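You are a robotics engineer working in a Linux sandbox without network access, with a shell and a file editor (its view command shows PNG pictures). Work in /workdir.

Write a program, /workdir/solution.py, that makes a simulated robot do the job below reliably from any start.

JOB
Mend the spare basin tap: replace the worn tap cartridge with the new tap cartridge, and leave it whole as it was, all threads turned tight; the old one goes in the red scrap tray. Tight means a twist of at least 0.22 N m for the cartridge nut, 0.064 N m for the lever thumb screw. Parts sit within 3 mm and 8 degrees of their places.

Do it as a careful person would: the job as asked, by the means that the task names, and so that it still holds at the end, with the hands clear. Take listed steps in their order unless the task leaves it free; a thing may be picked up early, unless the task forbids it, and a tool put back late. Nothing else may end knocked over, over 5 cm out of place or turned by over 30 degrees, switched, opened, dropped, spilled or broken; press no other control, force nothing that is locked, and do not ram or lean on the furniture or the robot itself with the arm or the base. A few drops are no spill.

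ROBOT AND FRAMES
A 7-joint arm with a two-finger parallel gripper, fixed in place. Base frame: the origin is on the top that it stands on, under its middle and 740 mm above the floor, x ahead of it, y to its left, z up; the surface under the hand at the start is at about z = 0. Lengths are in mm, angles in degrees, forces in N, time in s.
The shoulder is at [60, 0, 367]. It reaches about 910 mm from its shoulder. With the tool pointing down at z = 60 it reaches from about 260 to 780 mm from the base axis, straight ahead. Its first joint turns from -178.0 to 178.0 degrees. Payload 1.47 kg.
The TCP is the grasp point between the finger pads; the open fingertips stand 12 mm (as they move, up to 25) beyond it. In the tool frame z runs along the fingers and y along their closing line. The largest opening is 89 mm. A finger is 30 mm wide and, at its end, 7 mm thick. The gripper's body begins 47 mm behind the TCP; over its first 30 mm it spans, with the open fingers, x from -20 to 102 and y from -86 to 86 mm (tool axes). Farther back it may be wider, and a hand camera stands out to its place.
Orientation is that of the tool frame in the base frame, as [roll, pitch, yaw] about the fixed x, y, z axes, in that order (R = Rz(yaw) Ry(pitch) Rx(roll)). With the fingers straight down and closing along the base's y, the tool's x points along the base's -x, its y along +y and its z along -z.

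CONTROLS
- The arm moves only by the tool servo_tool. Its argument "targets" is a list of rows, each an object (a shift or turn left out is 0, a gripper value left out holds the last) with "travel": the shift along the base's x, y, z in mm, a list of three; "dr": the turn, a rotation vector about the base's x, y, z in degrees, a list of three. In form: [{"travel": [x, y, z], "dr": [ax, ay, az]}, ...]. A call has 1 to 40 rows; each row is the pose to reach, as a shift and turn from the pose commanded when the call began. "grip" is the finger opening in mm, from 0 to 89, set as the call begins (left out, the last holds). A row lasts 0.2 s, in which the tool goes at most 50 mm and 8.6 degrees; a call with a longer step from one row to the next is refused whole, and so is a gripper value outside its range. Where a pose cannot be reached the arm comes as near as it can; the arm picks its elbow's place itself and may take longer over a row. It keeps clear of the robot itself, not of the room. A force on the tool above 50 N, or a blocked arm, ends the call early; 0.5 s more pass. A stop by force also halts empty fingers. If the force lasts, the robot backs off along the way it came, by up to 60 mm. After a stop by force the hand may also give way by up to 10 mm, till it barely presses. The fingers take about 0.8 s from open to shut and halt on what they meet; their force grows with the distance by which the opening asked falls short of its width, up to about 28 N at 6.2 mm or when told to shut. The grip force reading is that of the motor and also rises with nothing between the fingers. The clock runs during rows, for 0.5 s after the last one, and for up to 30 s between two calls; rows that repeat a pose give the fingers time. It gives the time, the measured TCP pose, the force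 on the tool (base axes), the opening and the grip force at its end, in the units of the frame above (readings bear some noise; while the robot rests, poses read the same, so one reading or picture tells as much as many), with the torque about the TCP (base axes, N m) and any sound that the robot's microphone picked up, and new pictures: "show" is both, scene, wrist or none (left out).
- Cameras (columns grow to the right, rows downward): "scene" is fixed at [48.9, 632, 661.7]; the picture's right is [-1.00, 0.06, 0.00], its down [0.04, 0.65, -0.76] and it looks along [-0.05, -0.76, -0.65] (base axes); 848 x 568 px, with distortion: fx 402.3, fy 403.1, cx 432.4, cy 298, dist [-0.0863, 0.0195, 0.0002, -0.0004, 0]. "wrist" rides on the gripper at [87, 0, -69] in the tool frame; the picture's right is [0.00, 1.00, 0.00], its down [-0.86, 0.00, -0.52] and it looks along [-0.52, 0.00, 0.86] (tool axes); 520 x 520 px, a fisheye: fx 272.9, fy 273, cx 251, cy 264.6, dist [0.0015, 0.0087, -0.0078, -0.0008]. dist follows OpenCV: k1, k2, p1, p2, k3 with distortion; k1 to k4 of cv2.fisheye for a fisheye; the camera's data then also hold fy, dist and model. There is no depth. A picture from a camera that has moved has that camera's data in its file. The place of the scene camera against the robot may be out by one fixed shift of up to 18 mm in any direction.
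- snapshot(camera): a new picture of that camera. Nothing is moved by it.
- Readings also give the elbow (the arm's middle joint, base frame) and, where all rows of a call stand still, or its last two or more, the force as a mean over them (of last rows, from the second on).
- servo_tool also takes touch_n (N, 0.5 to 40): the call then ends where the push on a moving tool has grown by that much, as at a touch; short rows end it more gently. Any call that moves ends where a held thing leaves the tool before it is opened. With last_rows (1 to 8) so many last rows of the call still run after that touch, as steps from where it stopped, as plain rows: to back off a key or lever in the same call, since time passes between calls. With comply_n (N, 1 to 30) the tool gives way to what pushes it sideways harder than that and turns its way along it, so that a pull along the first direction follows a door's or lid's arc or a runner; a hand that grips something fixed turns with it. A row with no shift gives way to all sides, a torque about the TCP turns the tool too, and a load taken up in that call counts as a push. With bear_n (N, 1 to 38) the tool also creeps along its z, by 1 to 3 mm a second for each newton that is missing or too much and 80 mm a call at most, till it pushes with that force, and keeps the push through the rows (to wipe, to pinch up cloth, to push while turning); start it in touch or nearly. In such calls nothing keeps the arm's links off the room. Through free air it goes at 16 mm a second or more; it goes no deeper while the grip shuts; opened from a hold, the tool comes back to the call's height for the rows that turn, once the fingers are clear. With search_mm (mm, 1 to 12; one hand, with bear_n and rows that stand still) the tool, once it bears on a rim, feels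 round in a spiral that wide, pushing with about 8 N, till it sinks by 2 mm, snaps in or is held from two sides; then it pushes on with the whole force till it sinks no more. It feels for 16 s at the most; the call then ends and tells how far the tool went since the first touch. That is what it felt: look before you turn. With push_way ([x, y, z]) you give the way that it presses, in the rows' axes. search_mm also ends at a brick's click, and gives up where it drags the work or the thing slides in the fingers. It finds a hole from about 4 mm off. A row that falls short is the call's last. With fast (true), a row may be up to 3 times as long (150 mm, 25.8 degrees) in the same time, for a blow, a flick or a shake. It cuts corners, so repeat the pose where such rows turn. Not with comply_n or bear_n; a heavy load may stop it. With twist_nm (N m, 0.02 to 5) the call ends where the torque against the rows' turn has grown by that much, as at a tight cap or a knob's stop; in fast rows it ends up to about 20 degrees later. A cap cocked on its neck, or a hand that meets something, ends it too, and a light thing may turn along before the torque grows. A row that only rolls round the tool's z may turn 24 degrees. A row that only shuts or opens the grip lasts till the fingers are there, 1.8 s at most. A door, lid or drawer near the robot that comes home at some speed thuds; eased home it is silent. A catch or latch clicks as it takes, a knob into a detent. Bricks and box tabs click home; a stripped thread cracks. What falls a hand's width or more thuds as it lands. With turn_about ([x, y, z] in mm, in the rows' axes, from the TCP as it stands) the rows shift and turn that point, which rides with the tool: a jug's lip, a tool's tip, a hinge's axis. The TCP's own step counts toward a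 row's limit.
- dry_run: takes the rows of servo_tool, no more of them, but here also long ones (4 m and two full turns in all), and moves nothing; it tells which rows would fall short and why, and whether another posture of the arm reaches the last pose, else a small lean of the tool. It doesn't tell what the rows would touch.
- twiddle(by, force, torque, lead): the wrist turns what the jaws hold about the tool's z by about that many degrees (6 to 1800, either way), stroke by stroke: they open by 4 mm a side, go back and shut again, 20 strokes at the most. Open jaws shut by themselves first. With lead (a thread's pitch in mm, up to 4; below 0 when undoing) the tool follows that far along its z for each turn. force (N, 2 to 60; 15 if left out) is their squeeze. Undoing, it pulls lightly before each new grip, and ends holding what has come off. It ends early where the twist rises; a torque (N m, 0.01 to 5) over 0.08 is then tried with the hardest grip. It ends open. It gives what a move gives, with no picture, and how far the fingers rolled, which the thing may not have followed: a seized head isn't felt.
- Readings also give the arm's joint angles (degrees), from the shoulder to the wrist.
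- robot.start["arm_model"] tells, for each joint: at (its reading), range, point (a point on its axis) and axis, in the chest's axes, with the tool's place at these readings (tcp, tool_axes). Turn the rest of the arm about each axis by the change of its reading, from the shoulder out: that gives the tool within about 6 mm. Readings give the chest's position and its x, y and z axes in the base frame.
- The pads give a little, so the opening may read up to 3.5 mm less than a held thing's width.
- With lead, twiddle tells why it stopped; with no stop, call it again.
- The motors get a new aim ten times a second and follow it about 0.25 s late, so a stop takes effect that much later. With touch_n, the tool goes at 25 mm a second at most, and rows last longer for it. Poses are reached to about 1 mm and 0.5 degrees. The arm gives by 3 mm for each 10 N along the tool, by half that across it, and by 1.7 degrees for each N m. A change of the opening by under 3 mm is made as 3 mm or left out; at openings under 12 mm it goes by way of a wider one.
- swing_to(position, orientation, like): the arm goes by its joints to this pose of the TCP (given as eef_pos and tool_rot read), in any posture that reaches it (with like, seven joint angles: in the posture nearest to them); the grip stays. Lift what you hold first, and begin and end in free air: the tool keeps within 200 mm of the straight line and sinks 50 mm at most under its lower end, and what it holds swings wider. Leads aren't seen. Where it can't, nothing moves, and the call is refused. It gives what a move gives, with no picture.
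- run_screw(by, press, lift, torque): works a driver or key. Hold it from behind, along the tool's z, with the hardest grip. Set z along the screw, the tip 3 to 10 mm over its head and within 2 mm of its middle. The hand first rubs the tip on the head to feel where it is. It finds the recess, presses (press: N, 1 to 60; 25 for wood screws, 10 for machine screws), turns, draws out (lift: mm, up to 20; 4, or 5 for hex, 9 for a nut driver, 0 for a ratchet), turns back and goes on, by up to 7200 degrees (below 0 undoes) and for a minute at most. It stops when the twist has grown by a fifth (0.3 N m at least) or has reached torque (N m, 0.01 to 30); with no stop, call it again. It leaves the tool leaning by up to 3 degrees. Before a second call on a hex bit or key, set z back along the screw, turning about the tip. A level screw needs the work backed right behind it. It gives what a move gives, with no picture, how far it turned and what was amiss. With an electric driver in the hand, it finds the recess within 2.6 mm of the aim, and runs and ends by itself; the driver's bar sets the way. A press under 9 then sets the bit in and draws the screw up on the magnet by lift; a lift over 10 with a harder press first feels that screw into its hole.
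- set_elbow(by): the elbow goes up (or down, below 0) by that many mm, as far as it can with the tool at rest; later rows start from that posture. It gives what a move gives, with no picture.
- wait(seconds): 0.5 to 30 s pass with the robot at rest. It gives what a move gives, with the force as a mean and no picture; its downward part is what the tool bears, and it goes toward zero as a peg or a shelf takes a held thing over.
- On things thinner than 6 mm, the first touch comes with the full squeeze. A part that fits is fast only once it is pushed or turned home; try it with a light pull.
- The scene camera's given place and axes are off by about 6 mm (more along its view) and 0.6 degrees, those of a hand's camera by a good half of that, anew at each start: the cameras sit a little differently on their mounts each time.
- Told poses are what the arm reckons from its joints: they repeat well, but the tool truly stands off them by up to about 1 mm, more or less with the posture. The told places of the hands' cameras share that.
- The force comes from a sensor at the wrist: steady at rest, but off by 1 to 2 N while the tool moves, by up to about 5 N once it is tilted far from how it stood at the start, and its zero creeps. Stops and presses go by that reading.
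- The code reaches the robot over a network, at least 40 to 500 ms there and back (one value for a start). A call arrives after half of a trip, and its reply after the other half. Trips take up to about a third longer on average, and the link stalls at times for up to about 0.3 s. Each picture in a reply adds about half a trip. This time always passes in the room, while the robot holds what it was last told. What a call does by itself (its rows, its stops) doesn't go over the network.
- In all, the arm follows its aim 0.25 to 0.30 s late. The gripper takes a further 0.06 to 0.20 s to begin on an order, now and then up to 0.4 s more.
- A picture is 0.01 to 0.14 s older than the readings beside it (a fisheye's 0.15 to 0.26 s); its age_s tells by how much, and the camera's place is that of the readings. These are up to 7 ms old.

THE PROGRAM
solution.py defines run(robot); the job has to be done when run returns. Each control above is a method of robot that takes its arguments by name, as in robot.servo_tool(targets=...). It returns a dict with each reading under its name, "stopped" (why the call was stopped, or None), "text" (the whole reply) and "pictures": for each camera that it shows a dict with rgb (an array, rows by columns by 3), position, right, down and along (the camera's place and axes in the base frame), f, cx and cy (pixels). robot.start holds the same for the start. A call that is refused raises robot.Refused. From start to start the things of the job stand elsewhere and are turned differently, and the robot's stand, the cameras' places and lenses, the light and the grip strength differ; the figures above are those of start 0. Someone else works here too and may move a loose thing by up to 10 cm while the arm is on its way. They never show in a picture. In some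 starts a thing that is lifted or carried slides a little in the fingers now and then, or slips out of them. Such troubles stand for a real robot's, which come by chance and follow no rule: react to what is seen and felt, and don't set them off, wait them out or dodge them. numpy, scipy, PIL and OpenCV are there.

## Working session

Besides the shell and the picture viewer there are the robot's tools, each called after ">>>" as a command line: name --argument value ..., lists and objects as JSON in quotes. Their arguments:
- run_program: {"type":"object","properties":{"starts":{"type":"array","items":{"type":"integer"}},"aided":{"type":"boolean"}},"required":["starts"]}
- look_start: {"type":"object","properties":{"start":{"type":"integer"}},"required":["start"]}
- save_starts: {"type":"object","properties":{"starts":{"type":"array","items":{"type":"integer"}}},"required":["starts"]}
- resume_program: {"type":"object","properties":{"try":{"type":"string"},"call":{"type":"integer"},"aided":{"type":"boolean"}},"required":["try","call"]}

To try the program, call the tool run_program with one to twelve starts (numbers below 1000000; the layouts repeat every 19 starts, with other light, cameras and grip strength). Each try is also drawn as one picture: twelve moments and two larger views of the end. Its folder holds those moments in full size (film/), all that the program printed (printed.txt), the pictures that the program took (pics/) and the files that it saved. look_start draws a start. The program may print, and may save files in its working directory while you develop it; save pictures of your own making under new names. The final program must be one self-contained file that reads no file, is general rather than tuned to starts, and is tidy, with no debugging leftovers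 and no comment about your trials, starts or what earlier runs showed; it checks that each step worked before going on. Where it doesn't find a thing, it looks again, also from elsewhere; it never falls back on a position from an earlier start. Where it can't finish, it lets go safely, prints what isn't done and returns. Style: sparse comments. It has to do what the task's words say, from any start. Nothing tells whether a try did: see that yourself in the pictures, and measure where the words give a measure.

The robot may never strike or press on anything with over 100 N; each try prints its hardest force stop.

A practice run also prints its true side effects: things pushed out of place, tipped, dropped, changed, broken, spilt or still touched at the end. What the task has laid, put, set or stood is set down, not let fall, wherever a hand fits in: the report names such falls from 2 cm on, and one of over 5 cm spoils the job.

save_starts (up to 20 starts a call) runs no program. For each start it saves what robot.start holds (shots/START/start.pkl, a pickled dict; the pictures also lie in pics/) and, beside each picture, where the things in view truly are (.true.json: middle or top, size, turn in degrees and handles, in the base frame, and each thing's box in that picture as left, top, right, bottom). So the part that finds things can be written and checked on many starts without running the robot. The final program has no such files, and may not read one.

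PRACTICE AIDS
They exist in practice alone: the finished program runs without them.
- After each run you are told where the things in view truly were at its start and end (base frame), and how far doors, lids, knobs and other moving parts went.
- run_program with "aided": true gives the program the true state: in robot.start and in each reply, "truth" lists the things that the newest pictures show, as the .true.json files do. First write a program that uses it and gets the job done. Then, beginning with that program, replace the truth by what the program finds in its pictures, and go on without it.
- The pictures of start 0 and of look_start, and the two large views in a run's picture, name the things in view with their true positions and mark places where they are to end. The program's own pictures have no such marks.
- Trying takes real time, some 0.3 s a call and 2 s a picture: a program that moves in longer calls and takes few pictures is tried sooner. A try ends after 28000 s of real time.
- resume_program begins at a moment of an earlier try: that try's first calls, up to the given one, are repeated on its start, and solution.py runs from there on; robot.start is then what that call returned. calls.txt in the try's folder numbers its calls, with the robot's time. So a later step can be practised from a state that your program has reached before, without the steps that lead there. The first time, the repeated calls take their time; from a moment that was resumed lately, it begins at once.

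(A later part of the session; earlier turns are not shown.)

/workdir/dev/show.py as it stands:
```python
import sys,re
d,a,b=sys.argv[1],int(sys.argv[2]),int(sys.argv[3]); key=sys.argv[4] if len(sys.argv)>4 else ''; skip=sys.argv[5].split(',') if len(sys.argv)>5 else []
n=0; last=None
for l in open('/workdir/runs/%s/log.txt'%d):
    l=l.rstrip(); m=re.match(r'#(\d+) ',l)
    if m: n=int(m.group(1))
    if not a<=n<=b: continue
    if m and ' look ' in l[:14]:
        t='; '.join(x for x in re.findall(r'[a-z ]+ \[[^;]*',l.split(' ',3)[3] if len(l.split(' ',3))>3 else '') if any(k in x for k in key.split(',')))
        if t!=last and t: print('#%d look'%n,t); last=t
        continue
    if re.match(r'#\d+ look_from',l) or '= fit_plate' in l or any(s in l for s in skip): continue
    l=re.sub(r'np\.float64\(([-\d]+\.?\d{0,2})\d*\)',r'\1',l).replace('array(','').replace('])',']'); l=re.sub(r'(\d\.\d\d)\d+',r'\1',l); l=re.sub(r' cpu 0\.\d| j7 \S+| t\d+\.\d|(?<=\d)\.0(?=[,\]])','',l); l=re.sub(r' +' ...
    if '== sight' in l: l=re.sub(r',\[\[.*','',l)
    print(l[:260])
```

```bash
cd /workdir; python3 dev/show.py 029_start113 530 625 "screw" "quality" | cut -c1-200
```

```text
#530 travel<over_tap<fit {'grip': 60} p[519.2,485,218.6] r[179.9,0.1,88.9] F[-0.3,-0.2,-0.9] M[0.01,-0.03,0] op60.2/0.0
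#531 look  screw [428,599,23] y139 t90
 == over_tap [] ([519.62,485.39,0. ],89.14)
 == sight ['lever'] ('[521.47 484.54 147. ] tilt 0 axis 0 x 90.3'
 == fit ['lever'] None cpu 134.2
#533 travel<take<fit {'grip': 40.0} p[359.2,560.6,219.3] r[180,0.1,89.2] F[0,0.4,-0.8] M[-0.06,0.02,0] op40.0/0.1
#534 take<fit p[359.8,560.5,99.1] r[180,0.2,89.2] F[0.5,0.2,-0.7] M[-0.05,0.07,-0.01] op40.0/0.0
 == sight ['thumb screw'] (None
 == take ['thumb screw'] False
 = fit_pose (7.6,'[423.55 594.52 21.01] tilt 92 axis 50 x -147.2')
 = fit_pose (-4.8,'[395.88 509.69 15.33] tilt 32 axis -40 x -35.5')
 = fit_pose (12.3,'[423.13 590.58 22.21] tilt 92 axis 49 x 178.5')
 == inspect ['thumb screw'] (0.24,'[423.13 590.57 22.8 ] tilt 90 axis 49 x 45.0') cpu 1.0
 == search ['thumb screw'] [423.13 590.57 22.8 ] tilt 90 axis 49 x 45.0 cpu 3.7
#553 pick<recover<fit p[430.3,602,257.6] r[179.9,0.2,174.4] F[0.4,0.2,-1.1] M[-0.04,0.06,0] op89.0/0.1
 == grips ['thumb screw'] [Grip(place=[437.8 ,607.63,40.8 ],yaw=229.29,lean=5,lean_after=65,width=21.6,spare=18.0),Grip(place=[439.11,609.14,41.8 ],yaw=229.29,lean=0,lean_after=60,width=21.6,spare=18.
#554 dry_run reaches<pick<recover every row is in reach
#555 travel<pick<recover {'grip': 39.6} p[438,607.3,258.7] r[179.9,-4.8,49.3] F[0.5,-0.1,-0.6] M[0,0.07,0] op40.0/0.1
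#556 touch<grope<pick {'touch_n': 4} p[437.6,607.4,201] r[179.9,-4.8,49.3] F[0.8,-0.1,-0.5] M[-0.01,0.11,0] op40.0/0.0
#557 touch<grope<pick {'touch_n': 4} p[437.8,607.6,142.6] r[179.9,-4.8,49.3] F[0.5,0,-0.6] M[-0.01,0.06,0] op40.0/0.1
#558 touch<grope<pick {'touch_n': 4} p[438.2,607.9,84.9] r[179.9,-4.8,49.3] F[0.5,0,-0.3] M[-0.02,0.08,-0.01] op40.0/0.0
#559 lower_and_clasp<pick<recover p[438,607.5,84.6] r[179.9,-4.8,49.3] F[0.3,0.1,-0.5] M[-0.04,0.05,0] op40.0/0.0
#560 touch<lower_and_clasp<pick {'touch_n': 4} p[437.7,607.6,39.9] r[179.9,-4.8,49.3] F[0.7,0,-0.8] M[-0.01,0.09,0] op40.0/0.2
#561 clasp<lower_and_clasp<pick {'grip': 0} p[437.7,607.7,40] r[179.9,-4.8,49.3] F[0.3,-0.2,-0.6] M[0.01,0.04,0] op21.1/27.7
#562 lift<pick<recover {'touch_n': 14} p[437.6,607.6,59.3] r[179.9,-4.8,49.3] F[0.5,0.1,-0.6] M[-0.02,0.07,0] op21.1/27.8
#563 lift<pick<recover p[437.8,607.6,218.7] r[179.9,-4.7,49.3] F[0.7,0,-1.1] M[-0.01,0.11,0.01] op21.1/27.6
#564 park<recover<fit p[437.6,607.9,278.5] r[179.9,-4.8,49.3] F[0.7,0.1,-0.9] M[-0.02,0.11,0] op21.1/27.3
 == free_places ['thumb screw'] [([381.98,532.79,41.39],149.14),([375.45,496.16,41.39],119.14)]
#565 dry_run reaches<park<recover every row is in reach
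#566 travel<park<recover p[382.2,532.5,278.7] r[179.9,-65,-30.6] F[-0.3,-1.1,-0.9] M[-0.01,-0.12,0.11] op21.1/27.8
#567 touch<grope<put_down {'touch_n': 4} p[382.3,532.4,219.1] r[179.9,-65,-30.5] F[-0.4,-1.2,-1.1] M[-0.01,-0.15,0.13] op21.1/28.0
#568 touch<grope<put_down {'touch_n': 4} p[381.8,532.3,159.4] r[179.8,-65,-30.5] F[-0.3,-1.2,-1.1] M[-0.01,-0.14,0.12] op21.1/28.1
#569 touch<grope<put_down {'touch_n': 4} p[382.1,532.7,100.6] r[-180,-65,-30.6] F[-0.4,-0.8,-0.7] M[-0.01,-0.11,0.08] op21.1/28.1
#570 touch<put_down<park {'touch_n': 3} p[382.1,532.6,56] r[179.9,-65,-30.6] F[-0.1,-1,-1.1] M[-0.02,-0.15,0.09] op21.1/27.6
#571 touch<put_down<park {'touch_n': 2} p[381.6,532.9,41.3] r[179.9,-65,-30.6] F[-0.3,-1.2,-0.2] M[-0.01,-0.13,0.1] op21.1/28.0 stopped in row 8: touch
#572 release<put_down<park {'grip': 39.1} p[381.6,532.9,41.2] r[179.9,-65,-30.5] F[-0.3,-1,-0.8] M[-0.02,-0.12,0.1] op38.7/0.1
#573 put_down<park<recover p[382,532.5,95.8] r[-180,-65,-30.6] F[-0.4,-1.1,-1.2] M[-0.03,-0.19,0.13] op38.7/0.1
 == put_down [] [385.32 530.68 12.9 ] tilt 30 axis -31 x -30.9
#576 look  screw [389,529,21] y133 t31
 = fit_pose (15.2,'[386.53 531.4 8.47] tilt 29 axis -28 x -19.6')
 == inspect ['thumb screw'] (0.41,'[386.41 531.47 12.9 ] tilt 30 axis -28 x -28.1')
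 == as_left ['thumb screw'] [386.41 531.47 12.9 ] tilt 30 axis -28 x -28.1
#581 pick<recover<fit p[390,527.1,259.8] r[179.7,0.3,173.2] F[0.3,-0.3,-1.3] M[0.02,0.03,0.01] op38.7/0.1
 == grips ['thumb screw'] [Grip(place=[395.45,526.64,41.73],yaw=151.88,lean=10,lean_after=40,width=21.6,spare=18.0),Grip(place=[393.68,527.58,41.73],yaw=151.88,lean=15,lean_after=45,width=21.6,spare=1
#582 dry_run reaches<pick<recover would fall short: row 8,9 (row 8: joint 7 at its end (1 is at the shoulder); short by 1.0 mm and 66.0 degrees; another posture of the arm reaches the last pose)
#583 dry_run reaches<pick<recover would fall short: row 8,9 (row 8: joint 7 at its end (1 is at the shoulder); short by 0.0 mm and 67.0 degrees; another posture of the arm reaches the last pose)
#584 dry_run reaches<pick<recover would fall short: row 8,9 (row 8: joint 7 at its end (1 is at the shoulder); short by 0.0 mm and 68.0 degrees; another posture of the arm reaches the last pose)
#585 dry_run reaches<pick<recover would fall short: row 8,9 (row 8: joint 7 at its end (1 is at the shoulder); short by 0.0 mm and 65.0 degrees; another posture of the arm reaches the last pose)
#586 dry_run reaches<pick<recover every row is in reach
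#587 travel<pick<recover {'grip': 39.6} p[399.4,524.3,259.7] r[179.7,0.3,151.8] F[0.5,0.2,-0.7] M[-0.04,0.07,0] op38.7/0.1
#588 raise_elbow<travel<pick set_elbow{'by': 200} p[399.4,524.3,259.6] r[179.8,0.3,151.9] F[0.2,0.1,-0.6] M[-0.03,0.02,0] op38.7/0.1 ['out of reach,approached as far as the arm can: row 1']
#589 touch<grope<pick {'touch_n': 4} p[398.8,524.5,201] r[-180,-0.1,151.9] F[0.5,0.1,-0.8] M[-0.03,0.08,0.01] op38.7/0.2
#590 touch<grope<pick {'touch_n': 4} p[399,524.8,142.6] r[-180,-0.2,151.9] F[0.3,0.2,-0.6] M[-0.05,0.04,0.01] op38.7/0.1
#591 touch<grope<pick {'touch_n': 4} p[399.2,524.4,85.1] r[179.9,-0.2,151.9] F[0.1,0.5,-0.4] M[-0.09,0.02,0.01] op38.7/0.2
#592 lower_and_clasp<pick<recover p[399.2,524.4,84.9] r[179.9,-0.2,151.9] F[0,0.5,-0.5] M[-0.1,0,0.01] op38.7/0.0
#593 touch<lower_and_clasp<pick {'touch_n': 4} p[399.9,524.5,39.9] r[179.9,-0.2,151.9] F[0.4,0.3,-1.1] M[-0.07,0.05,0.01] op38.7/0.1
#594 clasp<lower_and_clasp<pick {'grip': 0} p[399.9,524.3,39.7] r[179.9,-0.2,151.9] F[0.3,0.3,-0.8] M[-0.06,0.04,0.01] op21.1/28.2
#595 lift<pick<recover {'touch_n': 14} p[399.7,524.4,59.9] r[179.9,-0.2,151.9] F[0.4,0.3,-1.1] M[-0.06,0.05,0] op21.1/28.5
#596 lift<pick<recover p[399.1,524.7,220.2] r[179.9,-0.2,151.9] F[0.1,0.2,-0.8] M[-0.04,0,0.01] op21.1/27.9
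#597 park<recover<fit p[399.5,524.4,279.8] r[-180,-0.2,151.9] F[0.5,0.1,-1.4] M[-0.02,0.08,0.01] op21.1/27.6
 == free_places ['thumb screw'] [([379.81,498.57,42.65],269.14),([379.55,448.39,42.65],299.14)]
#598 dry_run reaches<park<recover every row is in reach
#599 travel<park<recover p[379.3,496.7,279.7] r[179.8,29.6,88.9] F[-0.4,0.1,-1.4] M[-0.13,-0.05,0.02] op21.1/28.0
#600 touch<grope<put_down {'touch_n': 4} p[379.3,496.7,279.5] r[179.8,29.6,88.9] F[-0.3,0.1,-1.4] M[-0.13,-0.04,0.02] op21.1/28.0 ['out of reach,approached as far as the arm can: row 1 (row 1: the arm
TROUBLE fit ['thumb screw',0] something is in the way call 600
 == free_places ['thumb screw'] [([339.55,568.39,42.65],299.14),([299.81,558.57,42.65],269.14)]
#601 dry_run reaches<park<withdraw would fall short: row 3,4,5,6,7,8 (row 3: the arm is stretched; short by 12.0 mm and 4.0 degrees; another posture of the arm reaches the last pose)
#602 dry_run reaches<park<withdraw would fall short: row 1,2,3,4,5,6,7,8,9 (row 1: the arm is stretched; short by 7.0 mm and 0.0 degrees; no clear posture reaches the last pose from here; it does with
#603 dry_run reaches<park<withdraw every row is in reach
#604 travel<park<withdraw p[318.2,568.6,280.5] r[179.8,30,148.8] F[0,-0.7,-0.7] M[0.05,-0.05,0.03] op21.1/28.0
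#605 touch<grope<put_down {'touch_n': 4} p[319.3,568.8,221.1] r[179.8,30,148.8] F[-0.2,-0.7,-0.6] M[0.05,-0.08,0.04] op21.1/28.1
#606 touch<grope<put_down {'touch_n': 4} p[319.2,568,162] r[179.8,30,148.8] F[0.1,-0.6,-0.5] M[0.04,-0.02,0.02] op21.1/28.0
#607 touch<grope<put_down {'touch_n': 4} p[318.7,568.3,102.7] r[179.8,30,148.8] F[0.1,-0.7,-0.5] M[0.06,-0.03,0.03] op21.1/28.2
#608 touch<put_down<park {'touch_n': 3} p[319.7,568.3,58.6] r[179.8,30,148.8] F[0,-1,-0.6] M[0.09,-0.05,0.05] op21.1/28.1
#609 touch<put_down<park {'touch_n': 2} p[319.7,568.5,43.6] r[179.8,30,148.8] F[0.2,-0.3,-0.4] M[0.03,-0.03,0.01] op21.1/27.8 stopped in row 9: touch
#610 release<put_down<park {'grip': 39.1} p[319.8,568.3,43.5] r[179.8,30,148.8] F[0.2,-0.6,-0.7] M[0.03,-0.03,0.02] op39.0/0.1
#611 put_down<park<withdraw p[318.8,568.4,98.5] r[-179.7,29.8,149.1] F[0.3,-0.4,-0.5] M[0.02,0,0] op39.0/0.0
 == put_down [] [320.29 568.38 12. ] tilt 0 axis -121 x -30.9
#612 withdraw p[319.4,568.6,250.3] r[-179.8,29.7,149.1] F[0.1,-0.5,-1] M[0.01,-0.06,0.01] op39.0/0.1
#614 look  screw [319,569,22] y133 t0
 = fit_pose (12.9,'[320.8 573.39 10.86] tilt 3 axis -91 x -0.5')
 = fit_pose (-1.7,'[195.57 292.12 4.15] tilt 89 axis 114 x 32.5')
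 = fit_pose (-2.1,'[ 94.29 342.67 9.05] tilt 83 axis 3 x 24.2')
 = fit_pose (-2.1,'[ 94.29 342.67 9.05] tilt 83 axis 3 x 24.2')
 = fit_pose (-2.4,'[150.58 340.27 -0.02] tilt 33 axis 41 x 47.5')
 = fit_pose (-1.7,'[195.57 292.12 4.15] tilt 89 axis 114 x 32.5')
 = fit_pose (2.1,'[514.9 523.19 35.36] tilt 84 axis -6 x 64.0')
 = fit_pose (-0.7,'[499.79 647.98 6.61] tilt 76 axis 89 x 133.1')
```

```bash
cd /workdir; python3 dev/show.py 029_start112 88 345 "lever" "quality,grope,fit_pose,lift<,pick<recover<remove p" | cut -c1-210 | head -150
```

```text
#88 travel<park<remove p[597.5,138.7,219.7] r[-179.9,0.3,15] F[0.1,-0.7,-1.1] M[0.1,0.01,0] op41.9/27.8
DROP lever call 88
#89 put_down<park<remove {'grip': 48.9} p[597.8,138.5,98.3] r[-180,0.3,15] F[0.1,-1.1,-0.2] M[0.17,0.01,-0.01] op48.3/0.0 ['heard: thud']
#90 put_down<park<remove {'grip': 0} p[597.8,138.4,98.4] r[-180,0.3,15] F[0.1,-1.3,-0.2] M[0.2,0,-0.01] op0.0/20.8
TROUBLE remove ['lever',0] it slipped out of the fingers call 90
#91 withdraw p[597.6,138.2,249.4] r[-180,0.2,15] F[-0.3,-0.7,0.4] M[0.1,-0.04,0] op0.0/20.8
#92 travel<over_tap<recover p[641.1,-24.2,219.7] r[-179.9,0.1,45] F[-0.3,-0.7,0.2] M[0.11,-0.05,0] op0.0/20.9
#93 look  lever [513,116,23] y105 t175
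 == over_tap [] ([640.44,-24. ,0. ],44.99)
#94 feel_top<recover<remove p[640.8,-23.8,237.1] r[-180,0.1,45] F[-0.4,-0.9,-0.3] M[0.15,-0.05,0.01] op0.0/21.2
#95 feel_top<recover<remove {'grip': 20} p[641,-23.7,237.4] r[-180,0.1,45] F[-0.3,-0.9,-0.2] M[0.14,-0.04,0] op20.0/0.2
#96 touch<feel_top<recover {'touch_n': 2.5} p[641.1,-24,189.5] r[-180,0.1,45] F[0,-0.7,0.4] M[0.1,0,0] op20.0/0.2
 == feel_top ['lever'] -inf
#97 recover<remove p[640.1,-24,199.1] r[-180,0.1,45] F[-0.4,-0.6,-0.2] M[0.1,-0.06,0] op20.0/0.1
 == inspect ['lever'] (0.27,'[547. 123.52 36. ] tilt 171 axis 157 x -163.0') cpu 7.7
 == search ['lever'] [547. 123.52 36. ] tilt 171 axis 157 x -163.0 cpu 60.3
#115 pick<recover<remove p[543.5,125.5,259] r[179.9,0.1,133] F[0.1,-0.6,0.4] M[0.09,0.02,-0.02] op88.8/0.1
 == grips ['lever'] [Grip(place=[491.38,108.82,39.92],yaw=196.30,lean=0,lean_after=0,width=18,spare=18.0),Grip(place=[491.38,108.82,39.92],yaw=196.30,lean=5,lean_after=5,width=18,spare=18.0),Grip(place=[491.38,
#116 dry_run reaches<pick<recover every row is in reach
#117 travel<pick<recover {'grip': 36.0} p[491.4,108.5,259.8] r[179.8,0,16.1] F[-0.1,-0.9,-0.3] M[0.13,-0.02,0] op36.0/0.0
#121 lower_and_clasp<pick<recover p[491.6,109.1,84.6] r[179.8,0,16.2] F[0.7,-0.5,0.2] M[0.08,0.1,0] op36.0/0.0
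#122 touch<lower_and_clasp<pick {'touch_n': 4} p[491.7,109.2,39.2] r[179.8,0,16.2] F[0.4,-0.2,0.3] M[0.04,0.05,0] op36.0/0.1
#123 clasp<lower_and_clasp<pick {'grip': 0} p[491.6,109.2,39.3] r[179.8,-0.1,16.2] F[0.3,-0.4,0.3] M[0.07,0.04,0] op17.9/28.1
#126 park<recover<remove p[491.3,108.7,279.9] r[179.8,0.1,16.2] F[0.5,-0.7,-1.3] M[0.11,0.12,-0.01] op17.9/27.5
 == free_places ['lever'] [([428.48,41.24,39.92],194.99),([585.71,98.28,39.92],224.99)]
#127 dry_run reaches<park<recover every row is in reach
#128 travel<park<recover p[428.8,41,279.2] r[-179.9,0.4,14.8] F[0.3,-0.7,-1.1] M[0.1,0.1,0] op17.9/28.2
#132 touch<put_down<park {'touch_n': 3} p[429.1,41.7,55.4] r[-180,0,14.9] F[0.2,-0.5,-1] M[0.07,0.07,0] op17.9/27.9
#133 touch<put_down<park {'touch_n': 2} p[428.8,41.3,39.1] r[179.9,0,14.9] F[0,-0.1,-0.4] M[-0.01,-0.03,0.01] op17.9/27.7 stopped in row 9: touch
#134 release<put_down<park {'grip': 35.9} p[428.8,41.3,39] r[179.9,0,14.9] F[-0.2,-0.1,-0.2] M[0.03,-0.03,0] op35.2/0.0
#135 put_down<park<recover p[428.5,41.6,93.7] r[179.9,0,14.9] F[-0.4,-0.2,0] M[0.04,-0.06,0] op35.2/0.0
 == put_down [] [484.74 54.73 36. ] tilt 171 axis 156 x -164.3
#138 look  lever [450,47,23] y105 t175
 == inspect ['lever'] (0.30,'[483.64 54.79 35.19] tilt 174 axis -160 x -165.5') cpu 7.5
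 == as_left ['lever'] [483.64 54.79 35.19] tilt 174 axis -160 x -165.5 cpu 7.5
#143 pick<recover<remove p[483.2,55.4,260.1] r[179.8,0.1,126.4] F[-0.5,-0.9,0.4] M[0.15,-0.06,-0.01] op35.2/0.1
 == grips ['lever'] [Grip(place=[482.55,54.4 ,44.75],yaw=194.59,lean=0,lean_after=0,width=42,spare=18.0),Grip(place=[484.48,54.9 ,44.75],yaw=194.59,lean=-5,lean_after=-5,width=42,spare=18.0),Grip(place=[480.61,
#144 dry_run reaches<pick<recover every row is in reach
#145 travel<pick<recover {'grip': 60.0} p[482.4,54.3,259.7] r[179.9,0.2,14.6] F[-0.7,-0.6,0.5] M[0.1,-0.1,0] op60.5/0.0
#149 lower_and_clasp<pick<recover p[482.4,54.3,89.9] r[179.9,0.2,14.7] F[0.2,-0.2,0.3] M[0.05,0.03,0.01] op60.5/0.0
#150 touch<lower_and_clasp<pick {'touch_n': 4} p[482.8,54,45] r[179.9,0.2,14.7] F[0,-0.4,0.5] M[0.07,0,0] op60.5/0.1
#151 clasp<lower_and_clasp<pick {'grip': 0} p[482.7,54.1,44.9] r[179.8,0.2,14.7] F[-0.1,-0.5,0.5] M[0.07,-0.02,0] op41.9/27.8
#154 park<recover<remove p[482.8,54,280.2] r[179.9,0.2,14.7] F[0.1,-0.6,-0.8] M[0.11,0,-0.01] op41.9/27.2
 == free_places ['lever'] [([ 698.28,-167.66,44.75],164.99),([619.11,159.05,44.75],224.99)]
#155 dry_run reaches<park<recover every row is in reach
#156 travel<park<recover p[698.5,-167.9,279.7] r[-179.9,-0.1,-15] F[0.2,-0.5,-0.9] M[0.09,0.02,0] op41.9/27.4
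#160 touch<put_down<park {'touch_n': 3} p[697.8,-167.7,61] r[-179.9,-0.1,-14.9] F[-0.3,-0.2,-0.7] M[0.03,-0.06,0.01] op41.9/27.8
#161 touch<put_down<park {'touch_n': 2} p[698.4,-167.9,45.3] r[-179.9,-0.1,-14.9] F[-0.5,-0.5,0.2] M[0.07,-0.13,0.02] op41.9/27.4 stopped in row 9: touch
#162 release<put_down<park {'grip': 59.9} p[698.4,-167.9,45.3] r[-179.9,-0.1,-14.9] F[-0.8,-0.5,0.2] M[0.08,-0.13,0] op60.5/0.1
#163 put_down<park<recover p[698,-167.4,99.8] r[179.9,0.4,-14.9] F[-0.3,-0.8,-0.1] M[0.13,-0.04,0] op60.5/0.1
 == put_down [] [ 699.54 -168.1 35.19] tilt 174 axis 170 x 164.9
#166 look  lever [666,-159,23] y75 t175
 == inspect ['lever'] (0.29,'[ 700.45 -167.89 35.64] tilt 172 axis -172 x 163.7') cpu 7.3
 == as_left ['lever'] [ 700.45 -167.89 35.64] tilt 172 axis -172 x 163.7 cpu 7.3
#171 pick<recover<remove p[698.3,-167.9,258.2] r[180,0.2,106.5] F[0.1,-0.2,0.3] M[0.04,0.01,0.01] op60.5/0.0
 == grips ['lever'] [Grip(place=[ 687.51,-164.8 ,42.24],yaw=164.05,lean=40,lean_after=-43,width=42,spare=18.0),Grip(place=[ 687.51,-164.8 ,42.24],yaw=164.05,lean=40,lean_after=-43,width=42,spare=10),Grip(place=
#172 dry_run reaches<pick<recover every row is in reach
#173 travel<pick<recover {'grip': 60.0} p[687.1,-164.9,258.6] r[-179.7,-38,-10.5] F[-0.1,-0.5,0.7] M[0.05,0.02,0.05] op60.5/0.0
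#174 travel<pick<recover {'grip': 60.0} p[687.6,-165,259.9] r[179.8,-39.8,-15.8] F[-0.5,-0.4,0.5] M[0.05,-0.04,0.05] op60.5/0.2
#178 lower_and_clasp<pick<recover p[687.5,-164.7,86.5] r[179.8,-39.8,-15.8] F[-0.5,-0.2,0.9] M[0.03,0.01,0.03] op60.5/0.0
#179 touch<lower_and_clasp<pick {'touch_n': 4} p[687.2,-165.4,42] r[179.8,-39.9,-15.9] F[-0.1,-0.1,0.3] M[0.01,0.01,0] op60.5/0.1
#180 clasp<lower_and_clasp<pick {'grip': 0} p[687.2,-165.4,42.2] r[179.8,-39.9,-15.9] F[-0.2,-0.1,0.5] M[0.02,0,0] op41.9/27.8
#183 park<recover<remove p[687.4,-164.3,279.4] r[179.9,-39.8,-15.9] F[-0.3,0.2,-0.3] M[0,0.02,-0.01] op41.9/27.8
 == free_places ['lever'] [([615.91,166.98,46.93],254.99),([622.07,166.74,46.93],284.99)]
#184 dry_run reaches<park<recover every row is in reach
#185 travel<park<recover p[622.1,136.2,278.9] r[179.9,35.5,66.3] F[-0.2,-0.3,-0.7] M[0.12,-0.03,0.01] op41.9/27.8
#186 travel<park<recover p[615.3,167.7,279.2] r[179.8,43.1,74.6] F[-0.4,0,-0.6] M[0.12,-0.05,0.02] op41.9/27.8
#190 touch<put_down<park {'touch_n': 3} p[615.9,167.1,61.8] r[179.8,43.1,74.5] F[-0.8,-0.8,-0.6] M[0.2,-0.08,0.05] op41.9/28.0
#191 touch<put_down<park {'touch_n': 2} p[615.9,167,44.5] r[179.8,43.2,74.5] F[-0.7,-0.4,1] M[0.14,-0.05,0.05] op41.9/28.5 stopped in row 10: touch
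#192 release<put_down<park {'grip': 59.9} p[615.9,167,44.4] r[179.8,43.2,74.5] F[-0.7,-0.5,0.5] M[0.15,-0.08,0.06] op60.5/0.2
#193 put_down<park<recover p[615.5,166.9,100.1] r[179.7,43.1,74.5] F[-0.6,-0.1,0.8] M[0.13,-0.07,0.05] op60.5/0.0
 == put_down [] [614.06 162.39 32.94] tilt 90 axis -102 x 157.0
#196 look  lever [610,143,64] y165 t95
 == inspect ['lever'] (0.11,'[616.54 158.95 34.06] tilt 93 axis -107 x -109.1') cpu 40.5
 == as_left ['lever'] [616.54 158.95 34.06] tilt 93 axis -107 x -109.1 cpu 40.5
#202 pick<recover<remove p[611.8,152.2,259.2] r[180,0,134] F[-0.4,-0.1,0.6] M[0.02,-0.06,0.01] op60.5/0.1
 == grips ['lever'] [Grip(place=[607.74,129.77,45.48],yaw=433.21,lean=-30,lean_after=63,width=42,spare=18.0),Grip(place=[608.89,133.6 ,47.48],yaw=433.21,lean=-35,lean_after=58,width=42,spare=18.0),Grip(place=[6
#203 dry_run reaches<pick<recover would fall short: row 6,7,8,9 (row 6: joint 7 at its end (1 is at the shoulder); short by 1.0 mm and 84.0 degrees; another posture of the arm reaches the last pose)
#204 dry_run reaches<pick<recover would fall short: row 6,7,8,9 (row 6: joint 7 at its end (1 is at the shoulder); short by 0.0 mm and 84.0 degrees; another posture of the arm reaches the last pose)
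#205 dry_run reaches<pick<recover would fall short: row 6,7,8,9 (row 6: joint 7 at its end (1 is at the shoulder); short by 1.0 mm and 84.0 degrees; another posture of the arm reaches the last pose)
#206 dry_run reaches<pick<recover would fall short: row 6,7,8,9 (row 6: joint 7 at its end (1 is at the shoulder); short by 0.0 mm and 84.0 degrees; another posture of the arm reaches the last pose)
#207 dry_run reaches<pick<recover would fall short: row 6,7,8,9 (row 6: joint 7 at its end (1 is at the shoulder); short by 0.0 mm and 81.0 degrees; another posture of the arm reaches the last pose)
#208 dry_run reaches<pick<recover would fall short: row 6,7,8,9 (row 6: joint 7 at its end (1 is at the shoulder); short by 1.0 mm and 81.0 degrees; another posture of the arm reaches the last pose)
#209 dry_run reaches<pick<recover every row is in reach
#210 travel<pick<recover {'grip': 60.0} p[614.4,153.5,260.7] r[-179.8,5,73.2] F[-0.1,-0.3,0.4] M[0.07,-0.02,0.01] op60.5/0.1
#214 lower_and_clasp<pick<recover p[614.9,153.4,100.3] r[-179.8,5,73.3] F[0,0.1,0.5] M[0.01,0,0.01] op60.5/0.1
#215 touch<lower_and_clasp<pick {'touch_n': 4} p[615,152.9,55.4] r[-179.8,5,73.3] F[-0.4,-0.5,0.7] M[0.1,-0.05,0] op60.5/0.0
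#216 clasp<lower_and_clasp<pick {'grip': 0} p[614.7,153.1,55.2] r[-179.8,5,73.3] F[-0.6,-0.2,0.7] M[0.07,-0.06,0.01] op41.9/28.1
#219 park<recover<remove p[614.2,152.7,280.2] r[-179.7,5,73.3] F[-0.5,-0.1,-0.7] M[0.04,-0.06,0] op41.9/26.9
 == free_places ['lever'] [([586.76,109.14,54.48],164.99),([586.76,111.21,54.48],194.99)]
#220 dry_run reaches<park<recover every row is in reach
#221 travel<park<recover p[587.1,109.3,280.4] r[180,4.9,-14.9] F[0.3,-0.3,-0.7] M[0.06,0.04,0] op41.9/26.7
#225 touch<put_down<park {'touch_n': 3} p[587.2,109.3,71.2] r[-179.9,4.8,-14.9] F[0.1,-0.2,-0.5] M[0.05,0,0] op41.9/27.4
#226 touch<put_down<park {'touch_n': 2} p[587.5,109.5,55.4] r[-179.9,4.8,-14.9] F[0.3,-0.1,0.6] M[0.03,-0.04,0] op41.9/27.3 stopped in row 9: touch
#227 release<put_down<park {'grip': 59.9} p[587,109.8,55.3] r[-179.9,4.8,-14.9] F[-0.2,-0.2,0.7] M[0.05,-0.02,0] op60.5/0.1
#228 put_down<park<recover p[586.2,109.6,110.3] r[-179.9,4.8,-14.9] F[-0.1,-0.2,0.2] M[0.06,-0.02,0] op60.5/0.1
 == put_down [] [593.76 107.82 34.06] tilt 93 axis 165 x 162.6
#231 look  lever [576,113,64] y73 t95
 == inspect ['lever'] (0.12,'[611.89 91.49 45.43] tilt 88 axis -49 x -138.4') cpu 36.2
 == as_left ['lever'] None cpu 36.2
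 == inspect ['lever'] (0.12,'[609.62 89.47 48.24] tilt 87 axis -49 x -137.9') cpu 34.3
 == inspect ['lever'] (0.12,'[609.62 88.93 50.15] tilt 88 axis -48 x -137.8') cpu 40.5
 == inspect ['lever'] (0.12,'[614.53 94.15 41.41] tilt 86 axis -55 x -144.2') cpu 40.0
 == inspect ['lever'] (0.09,'[593.4 107.35 33.93] tilt 93 axis 162 x -179.2') cpu 39.1
 == inspect ['lever'] (0.08,'[670.14 -23.46 41.81] tilt 71 axis 131 x 33.1') cpu 42.1
 == search ['lever'] [593.4 107.35 33.93] tilt 93 axis 162 x -179.2 cpu 237.1
#280 pick<recover<remove p[678.3,15.3,259.5] r[179.9,0.3,121.1] F[0,-0.9,0] M[0.15,0.01,-0.01] op88.8/0.0
 == grips ['lever'] [Grip(place=[587.23,109.37,54.43],yaw=161.92,lean=-5,lean_after=-5,width=42,spare=18.0),Grip(place=[592.94,107.51,52.43],yaw=161.92,lean=0,lean_after=0,width=42,spare=18.0),Grip(place=[587.2
#281 dry_run reaches<pick<recover every row is in reach
#282 travel<pick<recover {'grip': 60.0} p[586.9,109.7,259.4] r[180,5.2,-18.2] F[0.4,-0.7,0.5] M[0.11,0.05,-0.01] op60.0/0.1
#286 lower_and_clasp<pick<recover p[586.5,109.2,99.5] r[179.9,5.2,-18.1] F[0.4,-0.8,0.9] M[0.13,0.06,-0.01] op60.0/0.1
#287 touch<lower_and_clasp<pick {'touch_n': 4} p[586.8,109.4,54.7] r[180,5.2,-18.2] F[-0.2,-0.5,0.4] M[0.09,-0.03,0.01] op60.0/0.0
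#288 clasp<lower_and_clasp<pick {'grip': 0} p[586.8,109.4,54.5] r[180,5.2,-18.1] F[-0.2,-0.9,0.5] M[0.12,-0.02,0] op41.9/27.4
#291 park<recover<remove p[587,109.7,280.2] r[180,5.2,-18.1] F[0.5,-0.7,-0.3] M[0.1,0.06,-0.01] op41.9/27.3
 == free_places ['lever'] [([576.4 ,198.34,54.43],74.99),([ 685.42,-149.4 ,54.43],254.99)]
#292 dry_run reaches<park<recover every row is in reach
#293 travel<park<recover p[575.9,198.3,279.8] r[179.8,5.1,-104.8] F[0.1,-0.8,-0.3] M[0.09,0.02,0.01] op41.9/27.8
#297 touch<put_down<park {'touch_n': 3} p[576,198.4,69.7] r[179.8,5.1,-105.3] F[0.1,-0.6,-0.7] M[0.08,0.04,0.01] op41.9/28.2
#298 touch<put_down<park {'touch_n': 2} p[576.5,198.5,54.6] r[179.8,5.1,-105.3] F[0,-0.8,0.6] M[0.1,0.01,0.01] op41.9/27.4 stopped in row 9: touch
#299 release<put_down<park {'grip': 59.9} p[576.4,198.6,54.7] r[-179.8,4.9,-105.2] F[0.2,-0.7,1] M[0.09,0.04,0.01] op59.5/0.0
#300 put_down<park<recover p[575.7,198.5,109.5] r[-179.8,4.9,-105.2] F[0,-0.7,0.7] M[0.1,0,0] op59.5/0.1
 == put_down [] [574.81 192.24 33.93] tilt 93 axis 75 x 93.9
#303 look  lever [579,210,64] y-15 t95
 == inspect ['lever'] (0.06,'[578.1 192.54 33.76] tilt 92 axis 76 x 103.8') cpu 44.5
 == as_left ['lever'] [578.1 192.54 33.76] tilt 92 axis 76 x 103.8 cpu 44.5
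#308 pick<recover<remove p[577.4,202.6,259.7] r[-179.9,0.1,139.6] F[0.7,-0.8,0.6] M[0.12,0.11,-0.01] op59.5/0.0
 == grips ['lever'] [Grip(place=[585.1 ,220.16,45.35],yaw=255.80,lean=-35,lean_after=57,width=42,spare=18.0),Grip(place=[585.1 ,220.16,45.35],yaw=255.80,lean=-40,lean_after=52,width=42,spare=18.0),Grip(place=[5
#309 dry_run reaches<pick<recover every row is in reach
#310 travel<pick<recover {'grip': 60.0} p[584.1,219.9,259.2] r[-179.8,35,75.8] F[0.3,-0.9,0.8] M[0.19,0.05,-0.05] op59.5/0.2
#314 lower_and_clasp<pick<recover p[584,220.1,90.2] r[-179.8,34.9,75.9] F[0.5,-0.5,0.3] M[0.11,0.07,-0.05] op59.5/0.0
#315 touch<lower_and_clasp<pick {'touch_n': 4} p[584.5,219.8,45.1] r[-179.8,35,75.9] F[0.9,-0.7,0.2] M[0.13,0.12,-0.08] op59.5/0.0
#316 clasp<lower_and_clasp<pick {'grip': 0} p[584.3,219.8,45.4] r[-179.8,35,75.9] F[0.8,-0.4,0.6] M[0.11,0.1,-0.07] op41.9/27.7
#319 park<recover<remove p[584.2,220,279] r[-179.7,35,75.9] F[0.2,-0.8,-0.9] M[0.17,0.05,-0.05] op41.9/27.7
 == free_places ['lever'] [([510.5 ,243.91,40.16],74.99),([532.24,243.42,40.16],104.99)]
#320 dry_run reaches<park<recover would fall short: row 8,9 (row 8: joint 7 at its end (1 is at the shoulder); short by 1.0 mm and 30.0 degrees; another posture of the arm reaches the last pose)
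#321 dry_run reaches<park<recover every row is in reach
#322 travel<park<recover p[550.5,235.1,279.7] r[-179.5,-24.3,-21.4] F[0.6,-0.7,-0.7] M[0.09,0.1,0.03] op41.9/28.2
#323 travel<park<recover p[531.2,243.6,279.8] r[179.9,-57.1,-74.4] F[0.5,-0.4,-0.9] M[0.07,0.06,-0.06] op41.9/27.1
#327 touch<put_down<park {'touch_n': 3} p[531.4,243.4,55.8] r[179.9,-57.1,-74.4] F[0.2,-0.6,-0.3] M[0.16,0.05,-0.01] op41.9/27.8
#328 touch<put_down<park {'touch_n': 2} p[531.6,243.3,40.2] r[179.8,-57.1,-74.4] F[-0.1,-0.5,-0.7] M[0.1,0.02,0.03] op41.9/27.8 stopped in row 8: touch
#329 release<put_down<park {'grip': 59.9} p[531.6,243.2,41.2] r[179.8,-57.1,-74.3] F[0.1,-0.2,0.3] M[0.07,0.04,-0.03] op59.2/0.0
#330 put_down<park<recover p[531.5,243.3,96] r[179.8,-57,-74.3] F[0.4,-0.6,0.6] M[0.15,0.07,-0.05] op59.2/0.0
 == put_down [] [534.86 231.15 12.09] tilt 0 axis -86 x 103.8
TROUBLE remove ['lever',1] it could not be stood upright call 330
#331 withdraw p[531.3,243.8,250.2] r[179.9,-57,-74.4] F[0.3,-0.9,0.8] M[0.18,0.07,-0.02] op59.2/0.1
#333 look  lever [527,262,27] y-165 t0
```

```bash
cd /workdir; python3 dev/show.py 029_start112 740 880 "screw" "quality,grope,lift<" | cut -c1-230 | head -90
```

```text
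#740 lower_on<fit p[639.1,-23.4,190.4] r[179.7,0,44.9] F[0.6,-1.5,-0.4] M[0.23,0.11,0] op41.9/27.9
#741 lower_on<fit p[642.6,-24.9,190.7] r[179.7,0,44.9] F[0.5,-1.1,0] M[0.17,0.09,0.01] op41.9/27.0
#742 touch<lower_on<fit {'touch_n': 3} p[642.6,-24.7,186.8] r[179.7,0,44.9] F[1,-1.5,1.3] M[0.24,0.1,0] op41.9/28.0 stopped in row 3: touch
#743 lower_on<fit p[642,-24.7,190.2] r[-179.7,0,44.9] F[0.6,-1.3,0] M[0.2,0.12,-0.01] op41.9/27.4
#744 lower_on<fit p[638.4,-26.2,190.5] r[-179.8,0.1,45.4] F[0.5,-1.5,0.2] M[0.22,0.1,0] op41.9/27.4
#745 touch<lower_on<fit {'touch_n': 3} p[638.6,-26.9,175.4] r[-179.8,0,45.5] F[-0.5,-1.4,2] M[0.24,0.06,0.01] op41.9/27.9 stopped in row 8: touch
#746 release<lower_on<fit {'grip': 60.0} p[639.1,-26.1,175.4] r[-179.7,0,45.5] F[0.4,-1.8,1.3] M[0.28,0.08,0] op60.5/0.1
 == lower_on ['lever'] None
#747 feel_top<press_home<fit p[641.2,-22.6,204.2] r[179.9,0.2,45.5] F[0.3,-1.4,1.2] M[0.21,0.06,0] op60.5/0.0
#748 feel_top<press_home<fit {'grip': 20} p[641.5,-22.7,204.7] r[179.8,0.1,45.5] F[0.8,-1.3,1.4] M[0.21,0.12,0] op20.3/0.0
#749 touch<feel_top<press_home {'touch_n': 2.5} p[641.3,-23,193.8] r[179.8,0.1,45.5] F[0.5,-1.8,1.7] M[0.3,0.07,0] op20.3/0.2 stopped in row 8: touch
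 == feel_top ['lever'] 1.0
#750 bear<press_home<fit {'bear_n': 26,'comply_n': 1.5} p[641.6,-22.6,192.5] r[179.9,0.1,45.4] F[0.4,-0.9,20.4] M[0.31,0.1,-0.13] op18.9/0.2 ['heard: snap']
#751 feel_top<press_home<fit p[640.7,-22.3,192.5] r[179.9,-0.1,45.5] F[4.8,1.2,12] M[0.19,0.05,0] op20.0/0.1
#752 feel_top<press_home<fit {'grip': 20} p[640.6,-22.3,192.5] r[179.9,-0.1,45.5] F[4.7,1.3,12.2] M[0.2,0.06,-0.01] op20.0/0.1
#753 touch<feel_top<press_home {'touch_n': 2.5} p[640.7,-22.6,192.9] r[179.9,-0.1,45.5] F[1.2,-1.8,2.5] M[0.21,0.18,0.01] op20.0/0.1 stopped in row 2: touch
 == feel_top ['lever'] 0.09
#754 travel<over_tap<fit p[640.8,-22.6,219.8] r[179.9,-0.1,45.5] F[0.3,-1.6,0.5] M[0.25,0.06,0.01] op20.0/0.1
#755 travel<over_tap<fit {'grip': 60} p[641.5,-23.4,219.3] r[179.9,-0.1,45] F[0.4,-1.8,0.8] M[0.29,0.06,0] op60.0/0.0
#756 look  screw [559,35,23] y3 t90
 == over_tap [] ([640.57,-24.21,0. ],44.97)
 == sight ['lever'] ('[642.12 -23.26 147. ] tilt 0 axis 0 x 45.5'
 == fit ['lever'] None cpu 155.9
#758 travel<take<fit {'grip': 40.0} p[536.1,66.8,219.1] r[179.9,-0.1,45.1] F[0.4,-1.5,1.1] M[0.24,0.06,0.01] op40.0/0.0
#759 take<fit p[535.9,66.4,99] r[179.9,-0.1,45] F[0.3,-1.4,1.3] M[0.22,0.06,0] op40.0/0.0
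 == sight ['thumb screw'] (None
 == take ['thumb screw'] False
 = fit_pose (6.4,'[558.86 46.09 20.11] tilt 93 axis -85 x 21.7')
 = fit_pose (-3.7,'[500.46 170.25 16.56] tilt 43 axis -73 x -86.4')
 = fit_pose (-3,'[479.12 171.1 9.32] tilt 37 axis -131 x -100.1')
 = fit_pose (11.4,'[560.06 45.12 20.06] tilt 90 axis -87 x 10.1')
 == inspect ['thumb screw'] (0.22,'[560.06 45.12 22.8 ] tilt 90 axis -87 x -135.0') cpu 1.0
 == search ['thumb screw'] [560.06 45.12 22.8 ] tilt 90 axis -87 x -135.0 cpu 4.7
#778 pick<recover<fit p[559.4,36.4,258.8] r[-179.9,0,123.7] F[0.1,-1.4,1.1] M[0.23,0.03,0] op88.8/0.0
 == grips ['thumb screw'] [Grip(place=[560.49,36.63,42.8 ],yaw=92.93,lean=20,lean_after=20,width=21.6,spare=10),Grip(place=[560.49,36.63,42.8 ],yaw=92.93,lean=25,lean_after=25,width=21.6,spare=10),Grip(place=[560.6 ,34.63,43.8 ],y
#779 dry_run reaches<pick<recover would fall short: row 7,8,9 (row 7: joint 7 at its end (1 is at the shoulder); short by 0.0 mm and 69.0 degrees; another posture of the arm reaches the last pose)
#780 dry_run reaches<pick<recover would fall short: row 7,8,9 (row 7: joint 7 at its end (1 is at the shoulder); short by 0.0 mm and 68.0 degrees; another posture of the arm reaches the last pose)
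#781 dry_run reaches<pick<recover would fall short: row 7,8,9 (row 7: joint 7 at its end (1 is at the shoulder); short by 0.0 mm and 70.0 degrees; another posture of the arm reaches the last pose)
#782 dry_run reaches<pick<recover every row is in reach
#783 travel<pick<recover {'grip': 37.50} p[559,35.3,259.2] r[180,-9.9,3.1] F[0.3,-1.2,1.1] M[0.19,0.07,0.03] op38.1/0.0
#787 lower_and_clasp<pick<recover p[558.6,35,90] r[180,-9.9,3.1] F[0.2,-1.5,1] M[0.24,0.06,0.03] op38.1/0.0
#788 touch<lower_and_clasp<pick {'touch_n': 4} p[558.3,35.7,53.3] r[180,-9.9,3.2] F[-0.4,-0.4,2.1] M[0.21,0.07,0.02] op37.6/0.0 stopped in row 9: touch
#789 lower_and_clasp<pick<recover p[558.3,35.3,54.2] r[180,-9.9,3.1] F[0.4,-1.5,1.3] M[0.22,0.09,0.04] op38.1/0.0
TROUBLE fit ['thumb screw',0] the fingers meet something call 789
#790 withdraw p[558.3,35.5,249.7] r[-180,-10.1,3.1] F[0.3,-1.1,0.8] M[0.18,0.07,0.03] op38.1/0.0
 = fit_pose (6,'[559.05 46.3 19.99] tilt 93 axis -86 x 29.7')
 = fit_pose (-4,'[511.04 176.82 11.31] tilt 32 axis -36 x -33.3')
 = fit_pose (-0.1,'[471.22 149.91 10.92] tilt 40 axis 163 x -177.2')
 = fit_pose (11.2,'[559.99 45.31 18.63] tilt 90 axis -86 x -177.3')
 == inspect ['thumb screw'] (0.22,'[559.99 45.31 22.8 ] tilt 90 axis -86 x -90.0')
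 == search ['thumb screw'] [559.99 45.31 22.8 ] tilt 90 axis -86 x -90.0 cpu 4.8
#806 pick<recover<fit p[559.7,36.1,259.7] r[179.8,0,123.4] F[0.6,-0.9,1.8] M[0.15,0.1,0] op88.8/0.2
 == grips ['thumb screw'] [Grip(place=[560.61,36.83,42.8 ],yaw=94.19,lean=20,lean_after=20,width=21.6,spare=10),Grip(place=[560.61,36.83,42.8 ],yaw=94.19,lean=25,lean_after=25,width=21.6,spare=10),Grip(place=[560.47,38.82,42.8 ],y
#807 dry_run reaches<pick<recover would fall short: row 7,8,9 (row 7: joint 7 at its end (1 is at the shoulder); short by 0.0 mm and 70.0 degrees; another posture of the arm reaches the last pose)
#808 dry_run reaches<pick<recover would fall short: row 7,8,9 (row 7: joint 7 at its end (1 is at the shoulder); short by 1.0 mm and 69.0 degrees; another posture of the arm reaches the last pose)
#809 dry_run reaches<pick<recover would fall short: row 7,8,9 (row 7: joint 7 at its end (1 is at the shoulder); short by 1.0 mm and 68.0 degrees; another posture of the arm reaches the last pose)
#810 dry_run reaches<pick<recover would fall short: row 7,8,9 (row 7: joint 7 at its end (1 is at the shoulder); short by 0.0 mm and 71.0 degrees; another posture of the arm reaches the last pose)
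#811 dry_run reaches<pick<recover would fall short: row 7,8,9 (row 7: joint 7 at its end (1 is at the shoulder); short by 0.0 mm and 72.0 degrees; another posture of the arm reaches the last pose)
#812 dry_run reaches<pick<recover would fall short: row 7,8,9 (row 7: joint 7 at its end (1 is at the shoulder); short by 0.0 mm and 67.0 degrees; another posture of the arm reaches the last pose)
#813 dry_run reaches<pick<recover would fall short: row 7,8,9 (row 7: joint 7 at its end (1 is at the shoulder); short by 0.0 mm and 71.0 degrees; another posture of the arm reaches the last pose)
#814 dry_run reaches<pick<recover would fall short: row 7,8,9 (row 7: joint 7 at its end (1 is at the shoulder); short by 0.0 mm and 70.0 degrees; another posture of the arm reaches the last pose)
#815 dry_run reaches<pick<recover every row is in reach
#816 travel<pick<recover {'grip': 31.6} p[561.1,36.9,259.7] r[179.7,20,93.8] F[0.2,-1.4,1.5] M[0.31,0.05,-0.01] op31.7/0.1
#820 lower_and_clasp<pick<recover p[560.5,36.2,87.4] r[179.7,20,93.9] F[0.1,-1.2,1.8] M[0.28,0.04,0.01] op31.7/0.0
#821 touch<lower_and_clasp<pick {'touch_n': 4} p[561.3,36.2,54.2] r[179.7,20,93.9] F[0.3,-1.3,2.6] M[0.27,0.09,-0.03] op31.7/0.0 stopped in row 9: touch
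#822 lower_and_clasp<pick<recover p[560.5,37,55.1] r[-179.6,19.9,94.1] F[0.3,-1.1,1.1] M[0.24,0.06,-0.01] op31.7/0.0
TROUBLE fit ['thumb screw',1] the fingers meet something call 822
#823 withdraw p[560.9,36.9,249.6] r[-179.8,19.9,94] F[0,-1.4,1.5] M[0.3,0.03,0.01] op31.7/0.0
 = fit_pose (6.7,'[558.79 45.93 20.27] tilt 92 axis -85 x 18.5')
 = fit_pose (-3.7,'[498.88 172.23 4.64] tilt 43 axis -73 x -56.3')
 = fit_pose (-0.5,'[472.52 153.23 10.18] tilt 42 axis 169 x -150.6')
 = fit_pose (10.1,'[560.72 44.98 19.75] tilt 90 axis -90 x -90.0')
 = fit_pose (7.8,'[560.48 37.16 29.65] tilt 157 axis -87 x 73.1')
 == inspect ['thumb screw'] (0.19,'[560.72 44.98 22.8 ] tilt 90 axis -90 x -90.0') cpu 3.0
 = fit_pose (4.8,'[447.38 166.71 8.29] tilt 16 axis 148 x 171.2')
 = fit_pose (4.9,'[447.4 166.29 8.15] tilt 17 axis 143 x 152.6')
 == inspect ['thumb screw'] (0.13,'[449.06 165.06 16.9 ] tilt 30 axis 143 x 143.4') cpu 2.8
 = fit_pose (-4.4,'[472.06 158.27 13.2 ] tilt 24 axis 19 x 10.9')
 = fit_pose (-3.1,'[477.46 179.69 19.78] tilt 60 axis -166 x -148.3')
 == inspect ['thumb screw'] (-0.07,'[477.46 179.69 18.25] tilt 60 axis -166 x -148.3') cpu 3.0
 = fit_pose (3,'[687.19 -6.06 93.32] tilt 88 axis 135 x 133.3')
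 = fit_pose (2.2,'[655.96 -4.1 20.31] tilt 89 axis -41 x 17.2')
 == inspect ['thumb screw'] (0.05,'[687.2 -6.06 93.59] tilt 90 axis 135 x 122.0') cpu 3.2
 == search ['thumb screw'] [560.72 44.98 22.8 ] tilt 90 axis -90 x -90.0 cpu 15.9
#861 pick<recover<fit p[678.5,15.2,259.2] r[-179.8,-0.2,121.2] F[0.5,-1.3,1.3] M[0.21,0.09,-0.01] op88.8/0.0
 == grips ['thumb screw'] [Grip(place=[560.72,48.48,40.8 ],yaw=89.99,lean=50,lean_after=50,width=21.6,spare=10),Grip(place=[560.72,38.48,42.8 ],yaw=89.99,lean=20,lean_after=20,width=21.6,spare=10),Grip(place=[560.72,38.48,42.8 ],y
#862 dry_run reaches<pick<recover would fall short: row 7,8,9 (row 7: joint 7 at its end (1 is at the shoulder); short by 3.0 mm and 64.0 degrees; another posture of the arm reaches the last pose)
#863 dry_run reaches<pick<recover would fall short: row 7,8,9 (row 7: joint 7 at its end (1 is at the shoulder); short by 3.0 mm and 69.0 degrees; another posture of the arm reaches the last pose)
#864 dry_run reaches<pick<recover would fall short: row 7,8,9 (row 7: joint 7 at its end (1 is at the shoulder); short by 3.0 mm and 68.0 degrees; another posture of the arm reaches the last pose)
#865 dry_run reaches<pick<recover would fall short: row 7,8,9 (row 7: joint 7 at its end (1 is at the shoulder); short by 3.0 mm and 70.0 degrees; another posture of the arm reaches the last pose)
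```

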